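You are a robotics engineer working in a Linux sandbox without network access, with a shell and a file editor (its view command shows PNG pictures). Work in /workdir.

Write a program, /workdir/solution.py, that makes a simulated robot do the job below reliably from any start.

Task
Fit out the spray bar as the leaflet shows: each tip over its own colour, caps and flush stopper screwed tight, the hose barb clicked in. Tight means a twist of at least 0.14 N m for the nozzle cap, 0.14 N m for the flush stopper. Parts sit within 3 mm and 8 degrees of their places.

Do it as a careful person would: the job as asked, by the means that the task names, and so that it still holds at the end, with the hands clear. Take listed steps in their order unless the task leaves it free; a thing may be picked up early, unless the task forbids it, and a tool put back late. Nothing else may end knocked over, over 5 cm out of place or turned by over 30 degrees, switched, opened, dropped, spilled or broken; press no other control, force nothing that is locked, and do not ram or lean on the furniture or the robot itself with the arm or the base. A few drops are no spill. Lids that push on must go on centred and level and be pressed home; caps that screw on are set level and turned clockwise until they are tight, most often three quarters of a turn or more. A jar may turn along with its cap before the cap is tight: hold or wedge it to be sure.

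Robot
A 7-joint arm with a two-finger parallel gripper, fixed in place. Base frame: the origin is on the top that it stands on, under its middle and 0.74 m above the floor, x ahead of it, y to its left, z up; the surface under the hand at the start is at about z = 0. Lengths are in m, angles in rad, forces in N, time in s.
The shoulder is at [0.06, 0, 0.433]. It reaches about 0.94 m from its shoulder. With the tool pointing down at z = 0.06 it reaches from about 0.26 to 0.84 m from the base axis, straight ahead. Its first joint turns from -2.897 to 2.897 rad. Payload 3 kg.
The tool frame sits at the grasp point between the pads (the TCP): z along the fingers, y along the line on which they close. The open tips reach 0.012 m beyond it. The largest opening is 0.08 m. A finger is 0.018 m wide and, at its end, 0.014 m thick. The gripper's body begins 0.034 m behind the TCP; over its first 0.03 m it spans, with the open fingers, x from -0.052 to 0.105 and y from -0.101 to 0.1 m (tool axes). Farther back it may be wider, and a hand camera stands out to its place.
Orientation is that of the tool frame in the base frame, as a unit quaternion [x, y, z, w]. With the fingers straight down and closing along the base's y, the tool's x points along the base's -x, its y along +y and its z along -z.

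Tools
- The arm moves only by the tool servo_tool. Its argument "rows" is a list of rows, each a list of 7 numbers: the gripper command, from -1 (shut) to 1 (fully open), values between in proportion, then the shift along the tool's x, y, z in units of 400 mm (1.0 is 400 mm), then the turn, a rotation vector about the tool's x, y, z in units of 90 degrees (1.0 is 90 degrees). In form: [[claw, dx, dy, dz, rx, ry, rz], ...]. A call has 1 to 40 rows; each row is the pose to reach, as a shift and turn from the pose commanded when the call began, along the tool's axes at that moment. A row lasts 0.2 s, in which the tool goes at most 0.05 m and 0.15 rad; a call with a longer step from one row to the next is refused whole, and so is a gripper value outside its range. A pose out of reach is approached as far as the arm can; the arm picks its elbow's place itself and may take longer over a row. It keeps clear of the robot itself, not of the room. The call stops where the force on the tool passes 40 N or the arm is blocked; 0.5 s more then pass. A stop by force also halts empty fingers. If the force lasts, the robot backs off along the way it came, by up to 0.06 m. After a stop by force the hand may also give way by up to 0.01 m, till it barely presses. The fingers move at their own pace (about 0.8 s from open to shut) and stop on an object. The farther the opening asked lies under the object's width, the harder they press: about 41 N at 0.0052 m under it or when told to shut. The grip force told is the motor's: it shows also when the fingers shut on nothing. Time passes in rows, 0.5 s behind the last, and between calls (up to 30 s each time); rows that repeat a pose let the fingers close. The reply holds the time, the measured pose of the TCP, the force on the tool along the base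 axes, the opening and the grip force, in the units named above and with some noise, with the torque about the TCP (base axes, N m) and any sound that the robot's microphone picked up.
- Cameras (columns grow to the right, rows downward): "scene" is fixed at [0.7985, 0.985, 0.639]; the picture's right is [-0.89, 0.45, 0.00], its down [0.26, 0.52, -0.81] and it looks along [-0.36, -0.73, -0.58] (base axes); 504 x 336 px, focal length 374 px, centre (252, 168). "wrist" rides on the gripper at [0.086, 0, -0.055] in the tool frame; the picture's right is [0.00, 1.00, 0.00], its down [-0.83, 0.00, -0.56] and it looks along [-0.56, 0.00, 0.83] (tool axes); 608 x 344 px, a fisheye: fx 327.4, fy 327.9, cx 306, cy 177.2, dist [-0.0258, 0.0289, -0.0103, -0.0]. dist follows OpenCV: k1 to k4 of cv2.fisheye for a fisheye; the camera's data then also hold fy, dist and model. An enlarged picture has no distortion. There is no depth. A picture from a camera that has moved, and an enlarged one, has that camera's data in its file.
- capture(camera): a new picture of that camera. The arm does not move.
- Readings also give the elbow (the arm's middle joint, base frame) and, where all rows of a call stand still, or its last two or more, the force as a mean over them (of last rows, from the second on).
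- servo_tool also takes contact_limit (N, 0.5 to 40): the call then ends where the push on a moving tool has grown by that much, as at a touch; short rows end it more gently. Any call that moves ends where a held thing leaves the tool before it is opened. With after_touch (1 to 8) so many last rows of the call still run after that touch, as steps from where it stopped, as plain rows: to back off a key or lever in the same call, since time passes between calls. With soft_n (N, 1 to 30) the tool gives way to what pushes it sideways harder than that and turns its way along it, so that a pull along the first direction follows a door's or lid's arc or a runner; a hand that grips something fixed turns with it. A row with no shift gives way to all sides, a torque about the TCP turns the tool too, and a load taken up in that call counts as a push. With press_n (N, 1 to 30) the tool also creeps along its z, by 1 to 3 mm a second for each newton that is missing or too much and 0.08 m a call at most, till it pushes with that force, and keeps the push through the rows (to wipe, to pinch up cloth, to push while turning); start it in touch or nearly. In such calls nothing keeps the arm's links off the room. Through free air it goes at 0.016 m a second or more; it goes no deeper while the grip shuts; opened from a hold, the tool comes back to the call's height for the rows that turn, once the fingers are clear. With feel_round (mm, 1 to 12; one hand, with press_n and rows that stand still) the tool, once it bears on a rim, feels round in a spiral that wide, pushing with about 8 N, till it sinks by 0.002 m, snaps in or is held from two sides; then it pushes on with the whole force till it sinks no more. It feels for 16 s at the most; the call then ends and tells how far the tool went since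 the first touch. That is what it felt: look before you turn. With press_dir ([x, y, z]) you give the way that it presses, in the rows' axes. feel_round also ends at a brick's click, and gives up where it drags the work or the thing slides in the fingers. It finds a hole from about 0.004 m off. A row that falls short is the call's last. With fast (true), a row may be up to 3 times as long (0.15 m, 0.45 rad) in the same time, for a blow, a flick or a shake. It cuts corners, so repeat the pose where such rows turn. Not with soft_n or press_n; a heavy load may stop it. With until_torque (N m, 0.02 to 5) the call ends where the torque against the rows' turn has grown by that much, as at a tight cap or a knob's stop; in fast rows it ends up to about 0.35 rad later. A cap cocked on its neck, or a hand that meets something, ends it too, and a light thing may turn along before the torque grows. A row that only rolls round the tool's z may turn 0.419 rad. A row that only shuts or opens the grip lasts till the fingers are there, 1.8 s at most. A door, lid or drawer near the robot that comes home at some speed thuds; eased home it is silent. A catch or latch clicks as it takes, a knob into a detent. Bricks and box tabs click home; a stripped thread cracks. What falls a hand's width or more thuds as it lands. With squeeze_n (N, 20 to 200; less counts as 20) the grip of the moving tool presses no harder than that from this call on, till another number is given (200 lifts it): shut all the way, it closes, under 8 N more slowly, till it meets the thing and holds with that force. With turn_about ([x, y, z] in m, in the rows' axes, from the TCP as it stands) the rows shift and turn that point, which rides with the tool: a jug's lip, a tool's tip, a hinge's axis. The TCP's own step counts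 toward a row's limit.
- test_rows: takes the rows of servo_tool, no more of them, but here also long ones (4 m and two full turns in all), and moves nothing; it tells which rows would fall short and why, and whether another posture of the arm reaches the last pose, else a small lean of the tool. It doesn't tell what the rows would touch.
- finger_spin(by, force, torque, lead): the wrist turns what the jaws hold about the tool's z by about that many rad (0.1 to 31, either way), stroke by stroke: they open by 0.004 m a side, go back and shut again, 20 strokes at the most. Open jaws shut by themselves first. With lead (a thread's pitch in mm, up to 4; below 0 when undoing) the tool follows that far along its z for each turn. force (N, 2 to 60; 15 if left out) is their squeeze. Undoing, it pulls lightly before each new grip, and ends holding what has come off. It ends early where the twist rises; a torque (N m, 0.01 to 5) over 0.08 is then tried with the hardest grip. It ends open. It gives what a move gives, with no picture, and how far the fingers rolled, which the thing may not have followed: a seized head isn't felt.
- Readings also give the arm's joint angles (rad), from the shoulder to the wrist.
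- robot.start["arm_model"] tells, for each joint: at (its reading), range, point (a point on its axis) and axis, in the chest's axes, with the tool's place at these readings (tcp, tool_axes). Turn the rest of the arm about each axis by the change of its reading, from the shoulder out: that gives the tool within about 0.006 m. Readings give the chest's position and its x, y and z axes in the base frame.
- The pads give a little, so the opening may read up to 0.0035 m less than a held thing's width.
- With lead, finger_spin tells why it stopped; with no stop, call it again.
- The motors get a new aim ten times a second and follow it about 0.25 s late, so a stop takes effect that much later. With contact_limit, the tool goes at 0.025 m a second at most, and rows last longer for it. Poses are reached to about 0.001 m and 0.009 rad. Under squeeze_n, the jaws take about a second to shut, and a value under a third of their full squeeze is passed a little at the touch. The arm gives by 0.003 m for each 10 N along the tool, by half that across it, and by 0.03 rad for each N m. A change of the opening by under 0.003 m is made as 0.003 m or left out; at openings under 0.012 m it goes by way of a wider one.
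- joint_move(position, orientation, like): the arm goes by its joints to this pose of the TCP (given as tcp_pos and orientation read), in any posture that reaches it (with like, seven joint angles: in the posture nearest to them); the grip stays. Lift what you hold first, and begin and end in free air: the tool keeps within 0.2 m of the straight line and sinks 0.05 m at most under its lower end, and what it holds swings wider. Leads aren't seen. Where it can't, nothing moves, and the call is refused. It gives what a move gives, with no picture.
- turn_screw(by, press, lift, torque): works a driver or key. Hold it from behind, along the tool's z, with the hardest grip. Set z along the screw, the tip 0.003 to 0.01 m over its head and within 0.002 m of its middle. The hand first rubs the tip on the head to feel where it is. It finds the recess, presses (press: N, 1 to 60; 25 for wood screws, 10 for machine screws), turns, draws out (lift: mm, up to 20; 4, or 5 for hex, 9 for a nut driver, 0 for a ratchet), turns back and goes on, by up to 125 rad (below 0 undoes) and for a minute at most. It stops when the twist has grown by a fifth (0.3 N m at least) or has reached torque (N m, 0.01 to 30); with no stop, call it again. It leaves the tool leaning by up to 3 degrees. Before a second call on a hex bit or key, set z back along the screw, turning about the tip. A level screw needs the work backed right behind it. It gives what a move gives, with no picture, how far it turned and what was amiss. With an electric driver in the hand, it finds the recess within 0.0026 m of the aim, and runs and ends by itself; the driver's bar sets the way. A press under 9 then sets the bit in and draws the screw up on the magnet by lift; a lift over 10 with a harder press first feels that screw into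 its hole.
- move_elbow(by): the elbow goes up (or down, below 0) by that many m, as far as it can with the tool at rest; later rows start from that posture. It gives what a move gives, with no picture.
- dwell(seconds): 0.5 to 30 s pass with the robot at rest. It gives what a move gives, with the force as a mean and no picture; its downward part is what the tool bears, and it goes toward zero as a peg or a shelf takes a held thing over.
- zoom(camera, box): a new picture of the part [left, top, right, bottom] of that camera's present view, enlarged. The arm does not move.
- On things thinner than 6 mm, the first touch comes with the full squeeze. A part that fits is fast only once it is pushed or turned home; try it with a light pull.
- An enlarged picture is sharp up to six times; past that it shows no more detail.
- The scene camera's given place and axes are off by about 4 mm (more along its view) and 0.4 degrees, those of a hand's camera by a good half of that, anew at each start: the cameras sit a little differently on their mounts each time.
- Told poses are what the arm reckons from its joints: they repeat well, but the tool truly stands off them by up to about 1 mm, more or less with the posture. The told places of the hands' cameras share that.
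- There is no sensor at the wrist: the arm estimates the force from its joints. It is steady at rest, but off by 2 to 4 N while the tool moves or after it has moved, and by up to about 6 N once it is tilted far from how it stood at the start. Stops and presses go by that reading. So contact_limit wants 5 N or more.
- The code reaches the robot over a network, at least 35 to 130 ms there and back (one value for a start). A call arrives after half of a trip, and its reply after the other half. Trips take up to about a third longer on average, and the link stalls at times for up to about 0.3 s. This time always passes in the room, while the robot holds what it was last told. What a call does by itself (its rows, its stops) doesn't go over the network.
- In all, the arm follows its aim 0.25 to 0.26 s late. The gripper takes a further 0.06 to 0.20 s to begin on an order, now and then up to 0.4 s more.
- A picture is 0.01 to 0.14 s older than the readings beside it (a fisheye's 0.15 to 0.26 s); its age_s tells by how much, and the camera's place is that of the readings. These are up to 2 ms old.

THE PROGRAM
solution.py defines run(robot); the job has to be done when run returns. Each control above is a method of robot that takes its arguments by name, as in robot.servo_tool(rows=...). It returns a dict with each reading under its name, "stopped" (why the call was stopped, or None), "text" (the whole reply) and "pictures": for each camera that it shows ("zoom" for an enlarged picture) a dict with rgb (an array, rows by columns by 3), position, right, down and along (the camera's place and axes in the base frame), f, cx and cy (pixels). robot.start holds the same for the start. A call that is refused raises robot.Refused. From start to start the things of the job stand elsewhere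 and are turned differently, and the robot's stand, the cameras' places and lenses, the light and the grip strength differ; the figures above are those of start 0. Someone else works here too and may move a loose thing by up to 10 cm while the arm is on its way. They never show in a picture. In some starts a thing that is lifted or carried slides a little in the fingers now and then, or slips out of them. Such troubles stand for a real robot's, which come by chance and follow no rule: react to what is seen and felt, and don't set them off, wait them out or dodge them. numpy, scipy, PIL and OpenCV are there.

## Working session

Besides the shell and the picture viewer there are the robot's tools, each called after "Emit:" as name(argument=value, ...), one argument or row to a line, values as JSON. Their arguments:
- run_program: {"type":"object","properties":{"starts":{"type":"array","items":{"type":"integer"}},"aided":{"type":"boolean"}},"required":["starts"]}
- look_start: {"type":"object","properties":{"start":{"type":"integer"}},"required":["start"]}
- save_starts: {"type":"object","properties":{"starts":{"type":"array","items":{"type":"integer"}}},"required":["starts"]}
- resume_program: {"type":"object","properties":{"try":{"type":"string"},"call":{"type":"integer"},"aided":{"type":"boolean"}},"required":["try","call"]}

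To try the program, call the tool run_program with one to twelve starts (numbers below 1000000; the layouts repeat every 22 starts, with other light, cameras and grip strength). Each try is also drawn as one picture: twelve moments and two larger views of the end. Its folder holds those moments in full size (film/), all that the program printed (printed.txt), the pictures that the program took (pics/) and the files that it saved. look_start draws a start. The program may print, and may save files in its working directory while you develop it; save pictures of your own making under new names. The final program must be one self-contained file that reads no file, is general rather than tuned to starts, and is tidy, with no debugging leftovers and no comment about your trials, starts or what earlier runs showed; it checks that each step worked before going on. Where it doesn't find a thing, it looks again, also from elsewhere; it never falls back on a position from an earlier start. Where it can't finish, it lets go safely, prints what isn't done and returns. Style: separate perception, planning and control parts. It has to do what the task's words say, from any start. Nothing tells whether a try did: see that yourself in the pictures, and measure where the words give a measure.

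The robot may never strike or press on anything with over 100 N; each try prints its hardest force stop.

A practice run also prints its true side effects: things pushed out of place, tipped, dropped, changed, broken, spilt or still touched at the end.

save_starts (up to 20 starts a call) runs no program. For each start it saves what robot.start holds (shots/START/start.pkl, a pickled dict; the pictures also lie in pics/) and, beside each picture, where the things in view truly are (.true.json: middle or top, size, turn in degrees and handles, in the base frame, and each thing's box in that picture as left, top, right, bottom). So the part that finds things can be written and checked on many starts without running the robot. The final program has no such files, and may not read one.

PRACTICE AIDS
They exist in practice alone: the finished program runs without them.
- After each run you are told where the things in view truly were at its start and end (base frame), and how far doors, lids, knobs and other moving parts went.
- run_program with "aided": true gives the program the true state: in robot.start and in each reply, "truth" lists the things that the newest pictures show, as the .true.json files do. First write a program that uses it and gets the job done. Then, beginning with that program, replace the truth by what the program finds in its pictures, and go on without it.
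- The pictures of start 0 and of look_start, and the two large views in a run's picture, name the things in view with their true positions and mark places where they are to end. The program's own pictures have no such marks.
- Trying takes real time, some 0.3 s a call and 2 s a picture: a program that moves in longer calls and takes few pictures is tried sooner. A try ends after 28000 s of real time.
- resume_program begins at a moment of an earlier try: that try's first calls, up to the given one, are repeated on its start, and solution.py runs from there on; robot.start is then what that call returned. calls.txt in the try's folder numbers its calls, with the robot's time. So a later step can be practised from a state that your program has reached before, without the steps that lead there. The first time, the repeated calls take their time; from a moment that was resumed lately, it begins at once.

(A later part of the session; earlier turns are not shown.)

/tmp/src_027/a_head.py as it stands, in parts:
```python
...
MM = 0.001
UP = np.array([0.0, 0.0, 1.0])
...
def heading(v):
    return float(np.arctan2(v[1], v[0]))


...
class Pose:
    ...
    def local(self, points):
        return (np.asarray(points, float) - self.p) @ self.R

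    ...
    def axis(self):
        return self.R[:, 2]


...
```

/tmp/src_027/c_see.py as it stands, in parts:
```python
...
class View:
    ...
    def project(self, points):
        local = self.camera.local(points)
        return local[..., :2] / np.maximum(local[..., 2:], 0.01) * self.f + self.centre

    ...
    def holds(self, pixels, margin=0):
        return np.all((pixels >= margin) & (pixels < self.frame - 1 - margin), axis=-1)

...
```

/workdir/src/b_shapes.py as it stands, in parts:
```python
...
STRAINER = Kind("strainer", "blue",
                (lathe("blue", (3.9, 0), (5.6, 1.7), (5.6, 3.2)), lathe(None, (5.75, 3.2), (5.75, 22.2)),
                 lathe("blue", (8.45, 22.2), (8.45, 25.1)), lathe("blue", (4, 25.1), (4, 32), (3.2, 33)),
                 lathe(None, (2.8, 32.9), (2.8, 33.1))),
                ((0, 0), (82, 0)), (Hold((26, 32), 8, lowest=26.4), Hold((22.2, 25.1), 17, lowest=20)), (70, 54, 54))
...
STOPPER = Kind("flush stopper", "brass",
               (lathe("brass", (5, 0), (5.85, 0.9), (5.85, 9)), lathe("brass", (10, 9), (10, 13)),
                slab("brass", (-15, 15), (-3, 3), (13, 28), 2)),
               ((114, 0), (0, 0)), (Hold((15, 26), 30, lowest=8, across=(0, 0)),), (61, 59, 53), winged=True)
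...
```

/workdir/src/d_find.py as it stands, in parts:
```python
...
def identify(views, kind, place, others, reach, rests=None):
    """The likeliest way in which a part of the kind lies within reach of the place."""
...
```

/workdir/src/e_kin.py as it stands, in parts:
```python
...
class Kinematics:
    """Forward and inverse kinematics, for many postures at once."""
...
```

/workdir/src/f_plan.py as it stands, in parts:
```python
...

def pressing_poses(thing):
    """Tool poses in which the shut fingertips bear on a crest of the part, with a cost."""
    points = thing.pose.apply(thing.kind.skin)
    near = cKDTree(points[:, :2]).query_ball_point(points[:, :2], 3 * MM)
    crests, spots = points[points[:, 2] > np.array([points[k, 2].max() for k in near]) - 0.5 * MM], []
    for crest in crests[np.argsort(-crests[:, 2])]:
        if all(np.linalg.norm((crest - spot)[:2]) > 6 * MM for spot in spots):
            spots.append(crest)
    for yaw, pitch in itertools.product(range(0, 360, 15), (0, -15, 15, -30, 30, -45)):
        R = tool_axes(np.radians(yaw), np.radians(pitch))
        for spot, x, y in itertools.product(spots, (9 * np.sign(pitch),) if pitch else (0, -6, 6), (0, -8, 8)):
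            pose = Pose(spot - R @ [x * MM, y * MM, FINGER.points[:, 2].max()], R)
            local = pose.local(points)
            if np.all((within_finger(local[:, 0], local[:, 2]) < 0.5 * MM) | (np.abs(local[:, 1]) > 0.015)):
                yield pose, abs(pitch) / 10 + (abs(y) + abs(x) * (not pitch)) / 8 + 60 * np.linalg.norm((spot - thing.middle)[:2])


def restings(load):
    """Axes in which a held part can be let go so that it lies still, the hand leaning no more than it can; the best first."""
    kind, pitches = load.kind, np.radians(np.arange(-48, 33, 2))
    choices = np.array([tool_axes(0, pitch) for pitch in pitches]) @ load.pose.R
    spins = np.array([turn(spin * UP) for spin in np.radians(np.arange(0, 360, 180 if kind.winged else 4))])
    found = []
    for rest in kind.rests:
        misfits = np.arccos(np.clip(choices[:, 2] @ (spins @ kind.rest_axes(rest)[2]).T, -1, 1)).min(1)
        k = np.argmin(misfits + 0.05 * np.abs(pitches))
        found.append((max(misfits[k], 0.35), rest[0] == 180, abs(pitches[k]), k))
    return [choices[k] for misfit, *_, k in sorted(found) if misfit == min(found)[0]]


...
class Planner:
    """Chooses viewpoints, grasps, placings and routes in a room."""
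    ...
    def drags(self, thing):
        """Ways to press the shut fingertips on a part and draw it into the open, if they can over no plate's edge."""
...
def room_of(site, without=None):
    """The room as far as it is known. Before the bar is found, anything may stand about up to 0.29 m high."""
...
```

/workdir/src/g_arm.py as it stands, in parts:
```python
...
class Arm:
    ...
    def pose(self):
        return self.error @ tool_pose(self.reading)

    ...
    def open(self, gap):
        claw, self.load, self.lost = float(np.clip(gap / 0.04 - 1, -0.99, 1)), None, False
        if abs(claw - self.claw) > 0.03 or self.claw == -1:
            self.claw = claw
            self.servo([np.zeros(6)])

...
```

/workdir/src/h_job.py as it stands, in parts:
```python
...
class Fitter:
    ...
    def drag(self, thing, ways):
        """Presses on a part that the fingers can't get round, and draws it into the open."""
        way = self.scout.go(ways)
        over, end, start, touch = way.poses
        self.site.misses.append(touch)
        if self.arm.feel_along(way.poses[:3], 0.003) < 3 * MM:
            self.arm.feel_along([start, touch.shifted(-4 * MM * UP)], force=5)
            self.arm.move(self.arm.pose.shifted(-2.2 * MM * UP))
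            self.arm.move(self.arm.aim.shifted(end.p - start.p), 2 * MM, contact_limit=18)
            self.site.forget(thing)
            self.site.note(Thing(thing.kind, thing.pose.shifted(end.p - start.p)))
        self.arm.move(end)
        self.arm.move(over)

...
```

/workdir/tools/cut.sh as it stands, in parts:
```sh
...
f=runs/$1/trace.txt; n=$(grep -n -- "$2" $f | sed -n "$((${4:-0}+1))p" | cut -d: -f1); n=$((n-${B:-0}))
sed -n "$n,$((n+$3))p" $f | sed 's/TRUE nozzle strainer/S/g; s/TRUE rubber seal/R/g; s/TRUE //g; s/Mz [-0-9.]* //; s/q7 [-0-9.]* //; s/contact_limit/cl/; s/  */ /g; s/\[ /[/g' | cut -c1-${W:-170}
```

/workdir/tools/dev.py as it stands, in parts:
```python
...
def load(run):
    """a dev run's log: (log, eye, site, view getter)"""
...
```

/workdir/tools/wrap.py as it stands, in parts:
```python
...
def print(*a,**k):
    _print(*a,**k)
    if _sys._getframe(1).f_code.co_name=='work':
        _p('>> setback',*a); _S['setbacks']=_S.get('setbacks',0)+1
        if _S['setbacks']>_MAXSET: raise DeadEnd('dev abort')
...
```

Emit:
run_program(
  starts=[187,188,189,190,191,192,193,194,195,196,197],
  aided=true,
)

```text
start 187: the program ran to its end; ended at 1834 s after 972 calls; force stops 1, the hardest at 40 N; side effects: none; picture: runs/042_start187/film.png
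truly, at the start (base frame, m): nozzle strainer middle [0.758, -0.177, 0.017], turned 71.0 degrees; green nozzle tip middle [0.278, -0.1, 0.008], turned 146.0 degrees; purple nozzle tip middle [0.22, -0.161, 0.008], turned -95.0 degrees; nozzle strainer middle [0.609, -0.001, 0.017], turned 90.0 degrees; yellow nozzle tip middle [0.043, -0.193, 0.008], turned 152.0 degrees; nozzle cap middle [0.317, 0.057, 0.01], turned -175.0 degrees; nozzle cap middle [0.277, -0.219, 0.01], turned 4.0 degrees; nozzle cap middle [0.21, -0.256, 0.01], turned 27.0 degrees; hose barb middle [0.333, -0.168, 0.009], turned -27.0 degrees; flush stopper middle [0.447, 0.068, 0.008], turned -117.0 degrees; leaflet middle [0.443, -0.41, 0.133], turned 179.0 degrees; orange nozzle tip middle [0.137, -0.115, 0.019], turned -180.0 degrees
truly, at the end (base frame, m): green nozzle tip middle [0.54, -0.065, 0.09], turned 160.0 degrees; purple nozzle tip middle [0.45, -0.065, 0.09], turned 72.0 degrees; yellow nozzle tip middle [0.361, -0.065, 0.09], turned 71.0 degrees; nozzle cap middle [0.36, -0.065, 0.078], turned 165.0 degrees; nozzle cap middle [0.45, -0.065, 0.078], turned 15.0 degrees; nozzle cap middle [0.54, -0.065, 0.078], turned 167.0 degrees; hose barb middle [0.618, -0.065, 0.071], turned 13.0 degrees; flush stopper middle [0.282, -0.065, 0.067], turned 0.0 degrees; orange nozzle tip middle [0.137, -0.115, 0.019], turned -180.0 degrees; leaflet middle [0.443, -0.41, 0.133], turned 179.0 degrees
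The spray bar is fitted out.
real 2246 s views 212

start 188: the program ran to its end; ended at 2596 s after 1144 calls; force stops 0; side effects: none; picture: runs/042_start188/film.png
truly, at the start (base frame, m): nozzle strainer middle [0.474, -0.673, 0.022], turned -43.0 degrees; rubber seal middle [0.548, -0.682, 0.017], turned 135.0 degrees; green nozzle tip middle [0.088, -0.23, 0.008], turned 28.0 degrees; nozzle strainer middle [0.303, -0.576, 0.017], turned -64.0 degrees; rubber seal middle [0.513, -0.647, 0.017], turned 135.0 degrees; purple nozzle tip middle [-0.122, -0.252, 0.008], turned 100.0 degrees; nozzle strainer middle [0.546, -0.46, 0.017], turned -143.0 degrees; rubber seal middle [0.478, -0.611, 0.017], turned 135.0 degrees; yellow nozzle tip middle [0.098, -0.277, 0.008], turned 47.0 degrees; nozzle cap middle [0.251, -0.224, 0.01], turned 170.0 degrees; nozzle cap middle [0.142, -0.39, 0.01], turned -38.0 degrees; nozzle cap middle [-0.009, -0.332, 0.01], turned 118.0 degrees; hose barb middle [0.256, -0.468, 0.009], turned -79.0 degrees; flush stopper middle [0.259, -0.384, 0.008], turned 53.0 degrees; orange nozzle tip middle [0.016, -0.249, 0.019], turned 135.0 degrees
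truly, at the end (base frame, m): green nozzle tip middle [0.336, -0.498, 0.09], turned 134.0 degrees; purple nozzle tip middle [0.273, -0.435, 0.09], turned -124.0 degrees; yellow nozzle tip middle [0.209, -0.371, 0.09], turned 125.0 degrees; nozzle cap middle [0.272, -0.435, 0.078], turned -118.0 degrees; nozzle cap middle [0.336, -0.498, 0.078], turned -45.0 degrees; nozzle cap middle [0.209, -0.371, 0.078], turned 135.0 degrees; hose barb middle [0.391, -0.554, 0.071], turned -105.0 degrees; flush stopper middle [0.266, -0.411, 0.008], turned 64.0 degrees; orange nozzle tip middle [0.016, -0.249, 0.019], turned 135.0 degrees; leaflet middle [0.149, -0.748, 0.133], turned 133.0 degrees
FAIL flush stopper FLUSH too many tries
The spray bar is fitted out.
real 3157 s views 240

start 189: the program ran to its end; ended at 1687 s after 868 calls; force stops 0; side effects: none; picture: runs/042_start189/film.png
truly, at the start (base frame, m): nozzle strainer middle [0.862, -0.213, 0.017], turned 60.0 degrees; rubber seal middle [0.77, -0.195, 0.017], turned -180.0 degrees; green nozzle tip middle [0.216, -0.178, 0.008], turned 91.0 degrees; nozzle strainer middle [0.489, -0.153, 0.017], turned -69.0 degrees; rubber seal middle [0.72, -0.195, 0.017], turned -180.0 degrees; purple nozzle tip middle [0.298, -0.134, 0.008], turned -54.0 degrees; nozzle strainer middle [0.442, -0.337, 0.022], turned -104.0 degrees; rubber seal middle [0.67, -0.195, 0.017], turned -180.0 degrees; yellow nozzle tip middle [0.336, -0.251, 0.008], turned 176.0 degrees; nozzle cap middle [0.208, -0.296, 0.01], turned -61.0 degrees; nozzle cap middle [0.29, -0.353, 0.01], turned -42.0 degrees; nozzle cap middle [0.16, -0.39, 0.01], turned -60.0 degrees; hose barb middle [0.289, -0.264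, 0.009], turned -91.0 degrees; flush stopper middle [0.425, -0.176, 0.008], turned -107.0 degrees; leaflet middle [0.5, -0.546, 0.133], turned -179.0 degrees
truly, at the end (base frame, m): green nozzle tip middle [0.49, -0.215, 0.09], turned 62.0 degrees; purple nozzle tip middle [0.4, -0.215, 0.09], turned -86.0 degrees; yellow nozzle tip middle [0.311, -0.215, 0.09], turned -169.0 degrees; nozzle cap middle [0.4, -0.215, 0.078], turned -30.0 degrees; nozzle cap middle [0.49, -0.215, 0.078], turned 166.0 degrees; nozzle cap middle [0.31, -0.215, 0.078], turned -30.0 degrees; hose barb middle [0.568, -0.215, 0.071], turned 105.0 degrees; flush stopper middle [0.232, -0.215, 0.067], turned -30.0 degrees; orange nozzle tip middle [0.087, -0.265, 0.019], turned 180.0 degrees; leaflet middle [0.5, -0.546, 0.133], turned -179.0 degrees
The spray bar is fitted out.
real 2156 s views 192

start 190: the program ran to its end; ended at 1763 s after 937 calls; force stops 0; side effects: sb stopper on the floor; picture: runs/042_start190/film.png
truly, at the start (base frame, m): nozzle strainer middle [0.75, 0.306, 0.017], turned -142.0 degrees; green nozzle tip middle [0.445, 0.175, 0.008], turned 7.0 degrees; nozzle strainer middle [0.677, 0.364, 0.017], turned 133.0 degrees; purple nozzle tip middle [0.189, -0.074, 0.008], turned 89.0 degrees; nozzle strainer middle [0.594, 0.265, 0.017], turned 134.0 degrees; yellow nozzle tip middle [0.392, 0.044, 0.008], turned 37.0 degrees; nozzle cap middle [0.216, 0.288, 0.01], turned 131.0 degrees; nozzle cap middle [0.306, 0.019, 0.01], turned 112.0 degrees; nozzle cap middle [0.234, 0.209, 0.01], turned 30.0 degrees; hose barb middle [0.291, 0.314, 0.009], turned 85.0 degrees; flush stopper middle [0.386, 0.478, 0.008], turned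 -127.0 degrees; orange nozzle tip middle [0.214, 0.051, 0.019], turned -135.0 degrees
truly, at the end (base frame, m): green nozzle tip middle [0.445, 0.175, 0.008], turned 7.0 degrees; nozzle strainer middle [0.463, 0.371, 0.071], turned 77.0 degrees; nozzle cap middle [0.4, 0.308, 0.078], turned 108.0 degrees; nozzle cap middle [0.336, 0.244, 0.078], turned -150.0 degrees; nozzle cap middle [0.234, 0.209, 0.01], turned 30.0 degrees; hose barb middle [0.518, 0.426, 0.071], turned -62.0 degrees; flush stopper middle [-0.072, 0.619, -0.732], turned 166.0 degrees
FAIL seal third nozzle too many tries
FAIL flush stopper FLUSH no flush stopper can be found
The spray bar is fitted out.
real 2242 s views 268

start 191: the program ran to its end; ended at 1565 s after 815 calls; force stops 0; side effects: none; picture: runs/042_start191/film.png
truly, at the start (base frame, m): nozzle strainer middle [0.644, 0.207, 0.017], turned 57.0 degrees; rubber seal middle [0.647, 0.371, 0.017], turned -135.0 degrees; green nozzle tip middle [0.373, -0.084, 0.008], turned -111.0 degrees; nozzle strainer middle [0.573, 0.219, 0.017], turned -59.0 degrees; rubber seal middle [0.612, 0.336, 0.017], turned -135.0 degrees; purple nozzle tip middle [0.294, -0.248, 0.008], turned 134.0 degrees; nozzle strainer middle [0.746, 0.407, 0.017], turned 5.0 degrees; rubber seal middle [0.576, 0.3, 0.017], turned -135.0 degrees; yellow nozzle tip middle [0.42, 0.055, 0.008], turned -92.0 degrees; nozzle cap middle [0.24, 0.157, 0.01], turned -11.0 degrees; nozzle cap middle [0.173, -0.277, 0.01], turned -80.0 degrees; nozzle cap middle [0.315, -0.105, 0.01], turned 104.0 degrees; hose barb middle [0.427, 0.373, 0.009], turned -82.0 degrees; flush stopper middle [0.363, 0.168, 0.008], turned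 168.0 degrees; leaflet middle [0.576, -0.083, 0.133], turned -136.0 degrees
truly, at the end (base frame, m): green nozzle tip middle [0.373, -0.084, 0.008], turned -111.0 degrees; nozzle strainer middle [0.498, 0.211, 0.007], turned -116.0 degrees; purple nozzle tip middle [0.4, 0.095, 0.09], turned -78.0 degrees; yellow nozzle tip middle [0.336, 0.032, 0.089], turned -61.0 degrees; nozzle cap middle [0.241, 0.159, 0.01], turned -11.0 degrees; nozzle cap middle [0.336, 0.032, 0.078], turned 120.0 degrees; nozzle cap middle [0.4, 0.095, 0.078], turned 106.0 degrees; hose barb middle [0.518, 0.214, 0.071], turned 168.0 degrees; flush stopper middle [0.281, -0.023, 0.067], turned 180.0 degrees; orange nozzle tip middle [0.214, -0.161, 0.019], turned -135.0 degrees; leaflet middle [0.576, -0.083, 0.133], turned -136.0 degrees
FAIL strainer third nozzle too many tries
The spray bar is fitted out.
real 1955 s views 181

start 192: the program ran to its end; ended at 1632 s after 860 calls; force stops 0; side effects: none; picture: runs/042_start192/film.png
truly, at the start (base frame, m): nozzle strainer middle [0.647, 0.539, 0.017], turned -5.0 degrees; rubber seal middle [0.718, 0.442, 0.017], turned -135.0 degrees; green nozzle tip middle [0.277, 0.038, 0.008], turned -162.0 degrees; nozzle strainer middle [0.741, 0.352, 0.022], turned -117.0 degrees; rubber seal middle [0.682, 0.406, 0.017], turned -135.0 degrees; purple nozzle tip middle [0.39, -0.156, 0.008], turned 100.0 degrees; nozzle strainer middle [0.614, 0.329, 0.017], turned -154.0 degrees; rubber seal middle [0.647, 0.371, 0.017], turned -135.0 degrees; yellow nozzle tip middle [0.433, 0.056, 0.008], turned -7.0 degrees; nozzle cap middle [0.464, -0.059, 0.01], turned -88.0 degrees; nozzle cap middle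 [0.303, 0.2, 0.01], turned -59.0 degrees; nozzle cap middle [0.311, -0.163, 0.01], turned 141.0 degrees; hose barb middle [0.244, 0.082, 0.009], turned -62.0 degrees; flush stopper middle [0.353, -0.005, 0.008], turned -13.0 degrees; leaflet middle [0.611, -0.153, 0.133], turned -144.0 degrees; orange nozzle tip middle [0.284, -0.091, 0.019], turned -135.0 degrees
truly, at the end (base frame, m): purple nozzle tip middle [0.47, 0.166, 0.09], turned 163.0 degrees; yellow nozzle tip middle [0.407, 0.102, 0.09], turned 37.0 degrees; nozzle cap middle [0.407, 0.102, 0.078], turned -59.0 degrees; nozzle cap middle [0.47, 0.166, 0.078], turned -59.0 degrees; nozzle cap middle [0.534, 0.23, 0.078], turned 168.0 degrees; hose barb middle [0.589, 0.285, 0.071], turned -176.0 degrees; flush stopper middle [0.351, 0.047, 0.067], turned -15.0 degrees; orange nozzle tip middle [0.284, -0.091, 0.019], turned -135.0 degrees; leaflet middle [0.611, -0.153, 0.133], turned -144.0 degrees
The spray bar is fitted out.
real 2090 s views 196

start 193: the program ran to its end; ended at 1366 s after 713 calls; force stops 0; side effects: none; picture: runs/042_start193/film.png
truly, at the start (base frame, m): nozzle strainer middle [0.855, 0.194, 0.017], turned 138.0 degrees; green nozzle tip middle [0.456, 0.054, 0.008], turned 150.0 degrees; nozzle strainer middle [0.646, 0.229, 0.017], turned -58.0 degrees; purple nozzle tip middle [0.247, -0.178, 0.008], turned -139.0 degrees; nozzle strainer middle [0.529, 0.491, 0.017], turned 117.0 degrees; yellow nozzle tip middle [0.291, 0.09, 0.008], turned 166.0 degrees; nozzle cap middle [0.413, 0.149, 0.01], turned 44.0 degrees; nozzle cap middle [0.394, 0.019, 0.01], turned -45.0 degrees; nozzle cap middle [0.323, 0.138, 0.01], turned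 84.0 degrees; hose barb middle [0.477, 0.412, 0.009], turned -73.0 degrees; flush stopper middle [0.391, -0.088, 0.008], turned 21.0 degrees; orange nozzle tip middle [0.284, -0.091, 0.019], turned -135.0 degrees
truly, at the end (base frame, m): green nozzle tip middle [0.456, 0.054, 0.008], turned 150.0 degrees; nozzle strainer middle [0.502, 0.185, 0.008], turned 172.0 degrees; purple nozzle tip middle [0.47, 0.166, 0.09], turned 60.0 degrees; yellow nozzle tip middle [0.406, 0.103, 0.09], turned 152.0 degrees; nozzle cap middle [0.413, 0.149, 0.01], turned 44.0 degrees; nozzle cap middle [0.47, 0.166, 0.078], turned -30.0 degrees; nozzle cap middle [0.407, 0.102, 0.078], turned 91.0 degrees; hose barb middle [0.589, 0.285, 0.071], turned 105.0 degrees; flush stopper middle [0.351, 0.047, 0.067], turned -149.0 degrees; orange nozzle tip middle [0.284, -0.091, 0.019], turned -135.0 degrees; leaflet middle [0.72, -0.067, 0.133], turned -133.0 degrees
FAIL strainer third nozzle too many tries
The spray bar is fitted out.
real 1784 s views 178

start 194: the program ran to its end; ended at 1540 s after 815 calls; force stops 0; side effects: none; picture: runs/042_start194/film.png
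truly, at the start (base frame, m): nozzle strainer middle [0.622, -0.103, 0.017], turned -124.0 degrees; rubber seal middle [0.87, -0.195, 0.017], turned -180.0 degrees; green nozzle tip middle [0.286, -0.093, 0.008], turned 74.0 degrees; nozzle strainer middle [0.627, -0.02, 0.017], turned -58.0 degrees; rubber seal middle [0.82, -0.195, 0.017], turned -180.0 degrees; purple nozzle tip middle [0.284, -0.215, 0.008], turned 20.0 degrees; nozzle strainer middle [0.815, -0.047, 0.017], turned -159.0 degrees; rubber seal middle [0.77, -0.195, 0.017], turned -180.0 degrees; yellow nozzle tip middle [0.121, -0.275, 0.013], turned -125.0 degrees; nozzle cap middle [0.3, -0.384, 0.01], turned 5.0 degrees; nozzle cap middle [0.231, -0.404, 0.01], turned 77.0 degrees; nozzle cap middle [0.398, -0.379, 0.01], turned 67.0 degrees; hose barb middle [0.273, -0.163, 0.009], turned 39.0 degrees; flush stopper middle [0.431, -0.262, 0.008], turned -81.0 degrees; orange nozzle tip middle [0.187, -0.265, 0.019], turned 180.0 degrees; leaflet middle [0.495, -0.548, 0.133], turned 174.0 degrees
truly, at the end (base frame, m): green nozzle tip middle [0.59, -0.216, 0.09], turned 58.0 degrees; purple nozzle tip middle [0.5, -0.214, 0.09], turned 19.0 degrees; yellow nozzle tip middle [0.41, -0.215, 0.09], turned -111.0 degrees; nozzle cap middle [0.59, -0.215, 0.078], turned 30.0 degrees; nozzle cap middle [0.5, -0.215, 0.078], turned 105.0 degrees; nozzle cap middle [0.41, -0.215, 0.078], turned 105.0 degrees; hose barb middle [0.668, -0.215, 0.071], turned 32.0 degrees; flush stopper middle [0.332, -0.215, 0.067], turned -45.0 degrees; orange nozzle tip middle [0.187, -0.265, 0.019], turned 180.0 degrees; leaflet middle [0.495, -0.548, 0.133], turned 174.0 degrees
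The spray bar is fitted out.
real 1954 s views 185

start 195: the program ran to its end; ended at 1835 s after 947 calls; force stops 0; side effects: none; picture: runs/042_start195/film.png
truly, at the start (base frame, m): nozzle strainer middle [0.718, 0.271, 0.017], turned -101.0 degrees; rubber seal middle [0.647, 0.442, 0.017], turned -135.0 degrees; green nozzle tip middle [0.217, -0.166, 0.008], turned 75.0 degrees; nozzle strainer middle [0.409, 0.217, 0.017], turned -16.0 degrees; rubber seal middle [0.612, 0.406, 0.017], turned -135.0 degrees; nozzle strainer middle [0.748, 0.479, 0.017], turned -137.0 degrees; yellow nozzle tip middle [0.402, -0.015, 0.008], turned 127.0 degrees; nozzle cap middle [0.253, 0.147, 0.01], turned 106.0 degrees; nozzle cap middle [0.299, 0.194, 0.01], turned -145.0 degrees; nozzle cap middle [0.361, 0.062, 0.01], turned -70.0 degrees; hose barb middle [0.339, -0.062, 0.009], turned -82.0 degrees; flush stopper middle [0.425, 0.125, 0.008], turned -97.0 degrees
truly, at the end (base frame, m): green nozzle tip middle [0.463, 0.23, 0.09], turned 36.0 degrees; purple nozzle tip middle [0.399, 0.166, 0.09], turned 42.0 degrees; yellow nozzle tip middle [0.336, 0.102, 0.09], turned 154.0 degrees; nozzle cap middle [0.4, 0.166, 0.078], turned 103.0 degrees; nozzle cap middle [0.463, 0.23, 0.078], turned 74.0 degrees; nozzle cap middle [0.336, 0.102, 0.078], turned -45.0 degrees; hose barb middle [0.518, 0.285, 0.071], turned 127.0 degrees; flush stopper middle [0.281, 0.047, 0.067], turned -165.0 degrees; orange nozzle tip middle [0.214, -0.091, 0.019], turned -135.0 degrees; leaflet middle [0.675, -0.035, 0.133], turned -129.0 degrees
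The spray bar is fitted out.
real 2267 s views 210

start 196: the program ran to its end; ended at 1567 s after 780 calls; force stops 0; side effects: none; picture: runs/042_start196/film.png
truly, at the start (base frame, m): nozzle strainer middle [0.731, 0.272, 0.017], turned 162.0 degrees; green nozzle tip middle [0.551, 0.018, 0.008], turned -169.0 degrees; nozzle strainer middle [0.538, 0.435, 0.017], turned 92.0 degrees; purple nozzle tip middle [0.358, -0.168, 0.008], turned -153.0 degrees; nozzle strainer middle [0.683, 0.223, 0.017], turned 169.0 degrees; yellow nozzle tip middle [0.304, 0.055, 0.008], turned -78.0 degrees; nozzle cap middle [0.475, 0.111, 0.01], turned 11.0 degrees; nozzle cap middle [0.363, 0.227, 0.01], turned -114.0 degrees; nozzle cap middle [0.195, -0.029, 0.01], turned -13.0 degrees; hose barb middle [0.42, -0.065, 0.009], turned 142.0 degrees; flush stopper middle [0.536, 0.362, 0.008], turned 16.0 degrees
truly, at the end (base frame, m): green nozzle tip middle [0.569, 0.265, 0.09], turned -111.0 degrees; purple nozzle tip middle [0.505, 0.202, 0.09], turned -152.0 degrees; yellow nozzle tip middle [0.442, 0.138, 0.09], turned 74.0 degrees; nozzle cap middle [0.506, 0.201, 0.078], turned 35.0 degrees; nozzle cap middle [0.442, 0.138, 0.078], turned -135.0 degrees; nozzle cap middle [0.569, 0.265, 0.078], turned 78.0 degrees; hose barb middle [0.624, 0.32, 0.071], turned 162.0 degrees; flush stopper middle [0.387, 0.083, 0.067], turned 30.0 degrees; orange nozzle tip middle [0.32, -0.055, 0.019], turned -135.0 degrees; leaflet middle [0.721, 0.002, 0.133], turned -135.0 degrees
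The spray bar is fitted out.
real 1935 s views 175

start 197: the program ran to its end; ended at 1596 s after 816 calls; force stops 0; side effects: none; picture: runs/042_start197/film.png
truly, at the start (base frame, m): nozzle strainer middle [0.849, 0.238, 0.017], turned -27.0 degrees; rubber seal middle [0.753, 0.477, 0.017], turned -135.0 degrees; green nozzle tip middle [0.291, 0.151, 0.008], turned 87.0 degrees; nozzle strainer middle [0.489, 0.303, 0.017], turned -19.0 degrees; rubber seal middle [0.718, 0.442, 0.017], turned -135.0 degrees; purple nozzle tip middle [0.318, 0.054, 0.008], turned -22.0 degrees; nozzle strainer middle [0.698, 0.218, 0.017], turned -88.0 degrees; rubber seal middle [0.682, 0.406, 0.017], turned -135.0 degrees; yellow nozzle tip middle [0.397, 0.023, 0.008], turned 125.0 degrees; nozzle cap middle [0.509, 0.047, 0.01], turned 101.0 degrees; nozzle cap middle [0.46, 0.213, 0.01], turned 124.0 degrees; nozzle cap middle [0.367, 0.269, 0.01], turned 61.0 degrees; hose barb middle [0.515, 0.34, 0.009], turned 115.0 degrees; flush stopper middle [0.659, 0.13, 0.008], turned 83.0 degrees
truly, at the end (base frame, m): green nozzle tip middle [0.57, 0.265, 0.09], turned -62.0 degrees; yellow nozzle tip middle [0.442, 0.138, 0.09], turned 155.0 degrees; nozzle cap middle [0.506, 0.201, 0.078], turned 107.0 degrees; nozzle cap middle [0.442, 0.138, 0.078], turned 106.0 degrees; nozzle cap middle [0.569, 0.265, 0.078], turned 61.0 degrees; hose barb middle [0.624, 0.32, 0.071], turned -74.0 degrees; flush stopper middle [0.387, 0.083, 0.067], turned -176.0 degrees; orange nozzle tip middle [0.32, -0.055, 0.019], turned -135.0 degrees; leaflet middle [0.745, -0.015, 0.133], turned -139.0 degrees
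The spray bar is fitted out.
real 2029 s views 171
```

```bash
cd /workdir && for s in 188 190 191 193; do echo == $s; grep -n -E "^>> (DROP|setback|FAIL|drag|pick|lay_down|pat)" runs/042_start$s/trace.txt | grep -v "setback.*DROP" | awk -v s=$s '{print}' | grep -E "$(case $s in 188) echo 'stopper|drag';; 190) echo 'seal|stopper|drag|pat';; *) echo 'strainer|drag';; esac)" | sed 's/  */ /g' | cut -c1-130 | tail -22; done
```

```text
== 188
1639:>> drag <flush stopper [ 259.4 -389. 8.6] fl-0.1 tilt114 yaw-36 m0.86> generator
1655:>> setback flush stopper, FLUSH: it can't be taken so that it fits
1686:>> drag <flush stopper [ 259.7 -390.5 8.6] fl-0.1 tilt114 yaw-36 m0.89> generator
1730:>> drag <flush stopper [ 259.5 -391.4 8.6] fl-0.1 tilt114 yaw-37 m0.90> generator
1772:>> drag <flush stopper [ 260.1 -392.4 8.6] fl-0.1 tilt114 yaw-35 m0.90> generator
1816:>> drag <flush stopper [ 260. -394. 8.6] fl-0.1 tilt114 yaw-35 m0.94> generator
1833:>> setback flush stopper, FLUSH: it can't be taken so that it fits
1860:>> drag <flush stopper [ 260.3 -394.2 8.6] fl-0.1 tilt114 yaw-35 m0.92> generator
1903:>> drag <flush stopper [ 260.5 -396.4 8.6] fl-0.1 tilt114 yaw-34 m0.94> generator
1944:>> drag <flush stopper [ 261. -396.6 8.6] fl-0.1 tilt114 yaw-34 m0.91> generator
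1988:>> drag <flush stopper [ 261.9 -399.1 8.6] fl-0.1 tilt114 yaw-33 m0.93> generator
2005:>> setback flush stopper, FLUSH: it can't be taken so that it fits
2034:>> drag <flush stopper [ 262.4 -401.8 8.6] fl-0.1 tilt114 yaw-32 m0.93> generator
2079:>> drag <flush stopper [ 263.2 -403. 8.6] fl-0.1 tilt114 yaw-32 m0.90> generator
2122:>> drag <flush stopper [ 263.4 -406.5 8.6] fl-0.1 tilt114 yaw-29 m0.86> generator
2163:>> drag <flush stopper [ 265.7 -412.2 8.6] fl-0.1 tilt114 yaw-27 m0.84> generator
2167:>> setback flush stopper, FLUSH: no free way leads there
2186:>> drag <flush stopper [ 266.3 -411.5 8.6] fl-0.1 tilt114 yaw-26 m0.83> generator
2190:>> setback flush stopper, FLUSH: no free way leads there
2208:>> drag <flush stopper [ 266.3 -412.4 8.6] fl-0.1 tilt114 yaw-26 m0.79> generator
2212:>> setback flush stopper, FLUSH: no free way leads there
2213:>> FAIL flush stopper FLUSH too many tries
== 190
514:>> pick <seal [646.6 583.6 16.4] fl14.9 tilt0 yaw0 m0.85> chain
527:>> DROP seal [648. 585. 88.] bar frame [372. 21. 88.]
584:>> pick <seal [611.6 547.3 16.4] fl14.9 tilt0 yaw0 m0.80> chain
625:>> pick <seal [576.2 511.5 16.4] fl14.9 tilt0 yaw-0 m0.75> chain
658:>> pat_down <seal [399.5 307.4 80.2] fl78.7 tilt0 yaw-45 m1.00>
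675:>> pat_down <seal [399.5 307.4 80.2] fl78.7 tilt0 yaw-45 m1.00>
769:>> drag <seal [499.4 243.6 8.2] fl-0.3 tilt90 yaw80 m0.65> generator
773:>> setback seal, third nozzle: no free way leads there
887:>> pick <seal [461.8 206.8 6.2] fl4.7 tilt0 yaw4 m0.59> chain
911:>> setback seal, third nozzle: the fingers missed it
1057:>> drag <seal [679.8 622.8 8.2] fl-0.3 tilt90 yaw-51 m0.81> generator
1061:>> setback seal, third nozzle: no free way leads there
1136:>> drag <seal [680.4 623.4 8.2] fl-0.3 tilt90 yaw-50 m0.77> generator
1140:>> setback seal, third nozzle: no free way leads there
1185:>> drag <seal [680.2 622.9 8.2] fl-0.3 tilt90 yaw-51 m0.75> generator
1189:>> setback seal, third nozzle: no free way leads there
1230:>> drag <seal [680.1 623. 8.2] fl-0.3 tilt90 yaw-52 m0.86> generator
1234:>> setback seal, third nozzle: no free way leads there
1262:>> FAIL seal third nozzle too many tries
1800:>> pick <flush stopper [386. 477.8 8.4] fl-0.3 tilt114 yaw143 m0.94> chain
1817:>> DROP flush stopper [376. 510. 223.] bar frame [126. 159. 224.]
1912:>> FAIL flush stopper FLUSH no flush stopper can be found
== 191
160:>> pick <strainer [574. 219.3 16.2] fl-0.4 tilt0 yaw5 m0.83> chain
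177:>> DROP strainer [574. 221. 143.] bar frame [212. -34. 144.]
206:>> pick <strainer [644.1 206.7 16.1] fl-0.4 tilt0 yaw2 m0.86> chain
257:>> pick <strainer [746.4 406.9 16.1] fl-0.4 tilt0 yaw-3 m0.87> chain
313:>> drag <strainer [498.6 210.3 7.2] fl-0.4 tilt82 yaw162 m0.77> generator
317:>> setback strainer, third nozzle: no free way leads there
357:>> drag <strainer [499.1 210.2 7.2] fl-0.4 tilt82 yaw162 m0.79> generator
361:>> setback strainer, third nozzle: no free way leads there
402:>> drag <strainer [499.3 210.4 7.2] fl-0.4 tilt82 yaw162 m0.77> generator
406:>> setback strainer, third nozzle: no free way leads there
447:>> drag <strainer [498.6 210.5 7.2] fl-0.4 tilt82 yaw162 m0.79> generator
451:>> setback strainer, third nozzle: no free way leads there
491:>> drag <strainer [498.8 210.2 7.2] fl-0.4 tilt82 yaw162 m0.78> generator
495:>> setback strainer, third nozzle: no free way leads there
535:>> drag <strainer [498.9 210.4 7.2] fl-0.4 tilt82 yaw162 m0.79> generator
539:>> setback strainer, third nozzle: no free way leads there
562:>> FAIL strainer third nozzle too many tries
== 193
159:>> pick <strainer [646.9 229.2 16.5] fl-0.0 tilt0 yaw-1 m0.86> chain
176:>> DROP strainer [406. 109. 148.] bar frame [-86. 5. 148.]
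231:>> setback strainer, first nozzle: it doesn't sit right
257:>> pick <strainer [855.5 194.1 16.6] fl0.0 tilt0 yaw-5 m0.89> chain
303:>> pick <strainer [529.9 490.7 16.5] fl-0.0 tilt0 yaw1 m0.73> chain
370:>> drag <strainer [502.3 184.9 7.6] fl-0.0 tilt82 yaw-95 m0.72> generator
374:>> setback strainer, third nozzle: no free way leads there
412:>> drag <strainer [502.4 184.9 7.6] fl-0.0 tilt82 yaw-95 m0.75> generator
416:>> setback strainer, third nozzle: no free way leads there
451:>> drag <strainer [502.5 184.9 7.6] fl-0.0 tilt82 yaw-95 m0.75> generator
455:>> setback strainer, third nozzle: no free way leads there
493:>> drag <strainer [502.3 185.1 7.6] fl-0.0 tilt82 yaw-94 m0.76> generator
497:>> setback strainer, third nozzle: no free way leads there
539:>> drag <strainer [502.8 184.3 7.6] fl-0.0 tilt82 yaw-94 m0.70> generator
543:>> setback strainer, third nozzle: no free way leads there
578:>> drag <strainer [502.3 184.9 7.6] fl0.0 tilt82 yaw-95 m0.77> generator
582:>> setback strainer, third nozzle: no free way leads there
601:>> FAIL strainer third nozzle too many tries
```

```bash
cd /workdir && export PYTHONPATH=$PYTHONPATH:. && cat tools/seen.py | head -30; sed -n '1639,1654p' runs/042_start188/trace.txt | sed 's/TRUE //g; s/Mz [-0-9.]* //; s/contact_limit/cl/; s/  */ /g; s/\[ /[/g' | cut -c1-200; grep -n "view" runs/042_start188/trace.txt | sed -n '150,170p' | cut -c1-60 | head -0; awk 'NR>1600 && NR<1640 && /view/' runs/042_start188/trace.txt | cut -c1-40; awk 'NR>290 && NR<317 && / view /' runs/042_start191/trace.txt | cut -c1-40; awk 'NR>340 && NR<374 && / view /' runs/042_start193/trace.txt | cut -c1-40;  awk 'NR>730 && NR<1060 && / view |>> /' runs/042_start190/trace.txt | cut -c1-80
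```

```text
"""seen.py COLS RUN x,y,z half first last count / ... : the closest views of a place"""
exec(open('tools/dev.py').read())
ims=[]
for spec in ' '.join(sys.argv[2:]).split('/'):
    run,at,half,a,b,c=spec.split(); G,eye,site,V=load(run); P=np.array(at.split(','),float)*MM; vs=[]
    for n in range(int(a),min(int(b)+1,len(G['views']))):
        v=V(n); px=v.project(P)
        if v.holds(px,20) and not v.cover(v.fingers)[int(px[1]),int(px[0])]: vs.append((-v.scale(P),n,v))
    for _,n,v in sorted(vs,key=lambda x:x[:2])[:int(c)]: ims.append(label(zoomed(v,P,float(half)*MM,1520//int(sys.argv[1]))[0],'%s %d'%(run[-3:],n)))
sheet(ims,int(sys.argv[1]))
>> drag <flush stopper [259.4 -389. 8.6] fl-0.1 tilt114 yaw-36 m0.86> generator
 #862 servo 1 t1737 [247.7 -379.7 92.7] F [-0.4, -1.4, 0.5] gap 0.0 q7 -0.541 (7.7s)
 #863 servo 5 t1739 [247.7 -378.5 199.4] F [0.7, -0.1, -1.1] gap 0.0 q7 -0.443 (1.1s)
 steer dq [0.02 -0.36 -0.04 0.06 -0.14 0.36 0.13] qoff 0.08 
 #864 servo 18 t1743 [297. -328.3 76. ] F [-0.9, -1.7, 0.9] gap 0.0 q7 -0.155 (2.7s)
 steer dq [0.43 0.44 -0.07 -0.19 -1.68 0.34 0.29] qoff 0.14 
 go generator -> <way [268.8 -376.7 26.2] c11.1 pitch-45 yaw60 n4 gap0> (16.2s)
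 #866 servo 29 {'cl': 7} t1750 [269. -375.9 29.2] F [0.0, -0.4, -0.1] gap 0.0 q7 -0.058 (3.8s)
 feel_along [[296.3 -329.1 76.2] [296.3 -329.1 29.2] [268.8 -376.7 29.2]] 0.0030 -> 0.0000 (3.8s)
 #867 servo 10 {'cl': 5} t1752 [269.1 -375.9 26. ] F [-0.9, -0.9, 1.3] gap 0.0 q7 -0.052 ['stopped in row 9: the force on the tool changed by as much as was asked; the commanded pose now lies on the r
 feel_along [[268.8 -376.7 29.2] [268.8 -376.7 22.2]] -> 0.0040 (1.6s)
 #868 servo 1 t1753 [269.3 -376.3 26. ] F [-1.2, 0.6, 6.4] gap 0.0 q7 -0.052 (0.8s)
 #869 servo 28 {'cl': 18} t1759 [296.5 -328.7 24.6] F [-1.4, -3.9, 1.7] gap 0.0 q7 -0.045 (3.8s)
 #870 servo 1 t1760 [296.1 -328.7 28.4] F [-0.3, -2.5, 0.2] gap 0.0 q7 -0.052 (0.5s)
 #871 servo 4 t1761 [295.8 -328.6 75. ] F [-0.9, -0.8, -1.0] gap 0.0 q7 -0.152 (0.9s)
 ! do Setback it can't be taken so that it fits
     #851 view 184
     #854 view 185
   take_in <view 185> -> None (0.5s)
     #857 view 186
     #861 view 187
   take_in <view 186> -> None (0.4s)
   take_in <view 187> -> None (0.3s)
     #145 view 38
     #148 view 39
     #152 view 40
     #166 view 49
     #168 view 50
     #170 view 51
     #173 view 52 TRUE nozzle strainer [
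     #177 view 53
     #358 view 103
>> scan [0.4673 0.2114 0.0119]
     #361 view 104
     #364 view 105
     #368 view 106
     #372 view 107
>> drag <seal [499.4 243.6   8.2] fl-0.3 tilt90 yaw80 m0.65> generator
>> setback seal, third nozzle: no free way leads there
>> do strainer third nozzle
     #374 view 108 TRUE nozzle strainer [0.463, 0.371, 0.071] tilt0 yaw77.0 z[0.
>> check_seat <strainer [463.1 371.   70.3] fl53.7 tilt0 yaw32 m0.99>
     #375 view 109 TRUE nozzle strainer [0.463, 0.371, 0.071] tilt0 yaw77.0 z[0.
>> do seal first nozzle
     #378 view 110 TRUE nozzle strainer [0.336, 0.244, 0.071] tilt0 yaw81.0 z[0.
>> check_seal <seal [335.8 243.7  80.2] fl78.7 tilt0 yaw-15 m1.00> first nozzle
     #379 view 111 TRUE nozzle strainer [0.336, 0.244, 0.071] tilt0 yaw81.0 z[0.
>> do seal middle nozzle
     #381 view 112 TRUE nozzle strainer [0.4, 0.308, 0.071] tilt0 yaw-114.0 z[0.
>> check_seal <seal [399.5 307.4  80.2] fl78.7 tilt0 yaw-45 m1.00> middle nozzle
     #382 view 113 TRUE nozzle strainer [0.4, 0.308, 0.071] tilt0 yaw-114.0 z[0.
>> do seal third nozzle
     #385 view 114
     #389 view 115
>> scan [0.4673 0.1996 0.0193]
     #391 view 116
     #397 view 117
     #404 view 118
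     #409 view 119
>> scan [0.2646 0.1651 0.011 ]
     #415 view 120
     #417 view 121
>> scan [0.4994 0.2436 0.0082]
     #419 view 122
     #421 view 123
     #424 view 124
     #427 view 125
>> pick <seal [461.8 206.8   6.2] fl4.7 tilt0 yaw4 m0.59> chain
     #432 view 126
>> setback seal, third nozzle: the fingers missed it
>> do strainer third nozzle
     #447 view 127 TRUE nozzle strainer [0.463, 0.371, 0.071] tilt0 yaw77.0 z[0.
>> check_seat <strainer [463.1 371.   70.3] fl53.7 tilt0 yaw33 m1.00>
     #448 view 128 TRUE nozzle strainer [0.463, 0.371, 0.071] tilt0 yaw77.0 z[0.
>> do seal first nozzle
     #452 view 129 TRUE nozzle strainer [0.336, 0.244, 0.071] tilt0 yaw81.0 z[0.
>> check_seal <seal [335.8 243.7  80.2] fl78.7 tilt0 yaw-15 m1.00> first nozzle
     #453 view 130 TRUE nozzle strainer [0.336, 0.244, 0.071] tilt0 yaw81.0 z[0.
>> do seal middle nozzle
     #455 view 131 TRUE nozzle strainer [0.4, 0.308, 0.071] tilt0 yaw-114.0 z[0.
>> check_seal <seal [399.5 307.4  80.2] fl78.7 tilt0 yaw-45 m1.00> middle nozzle
     #456 view 132 TRUE nozzle strainer [0.4, 0.308, 0.071] tilt0 yaw-114.0 z[0.
>> do seal third nozzle
     #460 view 133
     #463 view 134
     #467 view 135
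>> scan [0.4952 0.241  0.0095]
     #471 view 136
     #473 view 137
     #475 view 138
     #479 view 139
>> scan [0.4618 0.2068 0.0062]
     #482 view 140
     #484 view 141
     #487 view 142
     #491 view 143
>> scan [0.4977 0.2425 0.0089]
     #494 view 144
     #496 view 145
     #498 view 146
     #500 view 147
     #502 view 148
     #505 view 149
     #507 view 150
>> drag <seal [679.8 622.8   8.2] fl-0.3 tilt90 yaw-51 m0.81> generator
```

```bash
cd /workdir && export PYTHONPATH=$PYTHONPATH:. && python3 tools/seen.py 4 042_start188 259,-389,9 45 184 187 2 / 042_start191 499,210,7 45 30 45 2 / 042_start193 502,185,7 45 49 66 2 / 042_start190 499,243,8 35 105 108 1 / 042_start190 462,207,6 35 122 126 1 / 042_start190 680,623,8 45 146 152 2 / 042_start190 386,478,8 300 240 267 2
```

```text
(no output)
```

View /tmp/m.png

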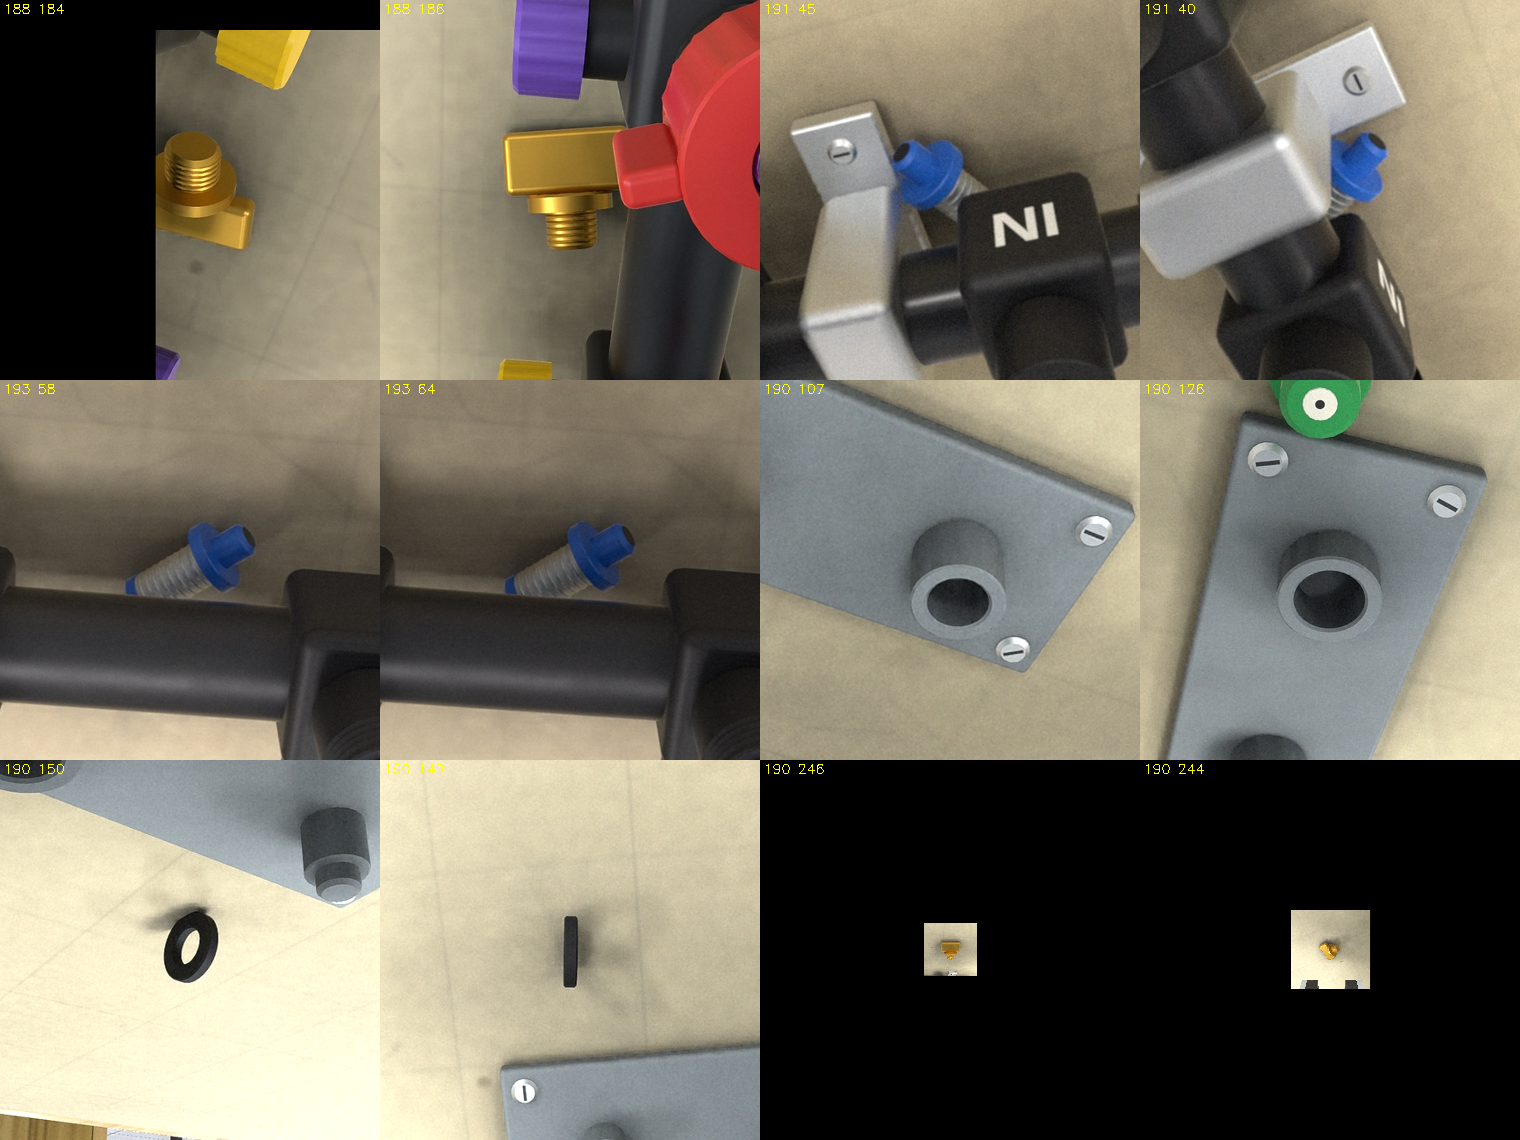

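```bash
cd /workdir && export PYTHONPATH=$PYTHONPATH:. && cat > /tmp/t.py <<'EOF'
exec(open('tools/dev.py').read())
src=open('src/f_plan.py').read()
def case(run,n,kind,at):
    G,eye,site,V=load(run); 
    for m in range(n,len(G['views'])):
        V(m); c=[t for t in site.loose if t.kind is kind and np.linalg.norm(t.middle-np.array(at)*MM)<0.012]
        if c: break
    kin=Kinematics(G['start']); t=c[0]
    return site,t,Planner(kin,room_of(site,t),G['views'][m]['q'],[])
C=[case('042_start188',188,STOPPER,(259,-389,9)),case('042_start191',42,STRAINER,(499,210,7)),case('042_start193',60,STRAINER,(502,185,7))]
import pickle
for pit in ('(0, -15, 15, -30, 30, -45)','(0, -15, 15, -30, 30, -45, -55, -63)'):
    a=src.index('def pressing_poses'); b=src.index('def restings')
    exec(src[a:b].replace('(0, -15, 15, -30, 30, -45)',pit))
    for site,t,pl in C:
        t0=time.time(); W=list(itertools.islice(pl.drags(t),4))
        print(t.kind.name,np.round(site.bar.pose.local(t.middle)*1000),'axis',np.round(t.pose.axis@site.bar.pose.R,2),'%.0fs'%(time.time()-t0))
        for w in W:
            R=w.poses[-1].R; print('    tcp',np.round(site.bar.pose.local(w.poses[-1].p)*1000),'pitch %.0f'%-np.degrees(np.arcsin(R[2,0])),'yaw %.0f'%np.degrees(heading(np.cross(R[:,1],UP)@site.bar.pose.R)),'pull',np.round((w.poses[1].p-w.poses[2].p)@site.bar.pose.R*1000),'c%.1f'%w.cost)
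EOF
python3 /tmp/t.py; grep -h "examine <seal" runs/04[12]_*/trace.txt | grep -v None | sed 's/.*-> //' | sed 's/.*tilt\([0-9]*\).* m\([0-9.]*\)>.*/\2/' | sort | uniq -c | tr '\n' ' '
```

```text
      1 0.59       1 0.65       2 0.75       1 0.77       1 0.78       2 0.79       1 0.80       4 0.81       3 0.82       3 0.83       2 0.85       1 0.86       1 0.87       1 0.88       1 0.89       1 0.90       1 0.91       6 0.93       4 0.95       9 0.96      34 0.97       6 0.98 Traceback (most recent call last):
  File "/tmp/t.py", line 10, in <module>
    C=[case('042_start188',188,STOPPER,(259,-389,9)),case('042_start191',42,STRAINER,(499,210,7)),case('042_start193',60,STRAINER,(502,185,7))]
       ~~~~^^^^^^^^^^^^^^^^^^^^^^^^^^^^^^^^^^^^^^^^^
  File "/tmp/t.py", line 8, in case
    kin=Kinematics(G['start']); t=c[0]
                                  ~^^^
IndexError: list index out of range
```

```bash
cd /workdir && export PYTHONPATH=$PYTHONPATH:. && python3 - <<'EOF'
s=open('/tmp/t.py').read()
s=s.replace("range(n,len(G['views']))","range(n-10,len(G['views']))").replace("(259,-389,9)),","(259,-389,9)),")
s=s.replace("c=[t for t in site.loose if t.kind is kind and np.linalg.norm(t.middle-np.array(at)*MM)<0.012]","c=[t for t in site.loose if t.kind is kind and np.linalg.norm(t.middle-np.array(at)*MM)<0.006 and abs(t.floor)<0.001]")
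s=s.replace("    kin=Kinematics(G['start']); t=c[0]","""    if not c:
        vs=[V(m) for m in range(n-8,n+8)]; vs=[v for v in vs if v.f>900 and v.holds(v.project(np.array(at)*MM),60)][:3]
        c=[identify(vs,kind,np.array([*at[:2],0])*MM,site.fixtures,0.01)]
    kin=Kinematics(G['start']); t=c[0]""")
open('/tmp/t.py','w').write(s)
EOF
python3 /tmp/t.py
```

```text
Traceback (most recent call last):
  File "/tmp/t.py", line 13, in <module>
    C=[case('042_start188',188,STOPPER,(259,-389,9)),case('042_start191',42,STRAINER,(499,210,7)),case('042_start193',60,STRAINER,(502,185,7))]
       ~~~~^^^^^^^^^^^^^^^^^^^^^^^^^^^^^^^^^^^^^^^^^
  File "/tmp/t.py", line 10, in case
    c=[identify(vs,kind,np.array([*at[:2],0])*MM,site.fixtures,0.01)]
       ~~~~~~~~^^^^^^^^^^^^^^^^^^^^^^^^^^^^^^^^^^^^^^^^^^^^^^^^^^^^^
  File "src/d_find.py", line 207, in identify
    guess = max(guesses, key=lambda thing: thing.match)
ValueError: max() iterable argument is empty
```

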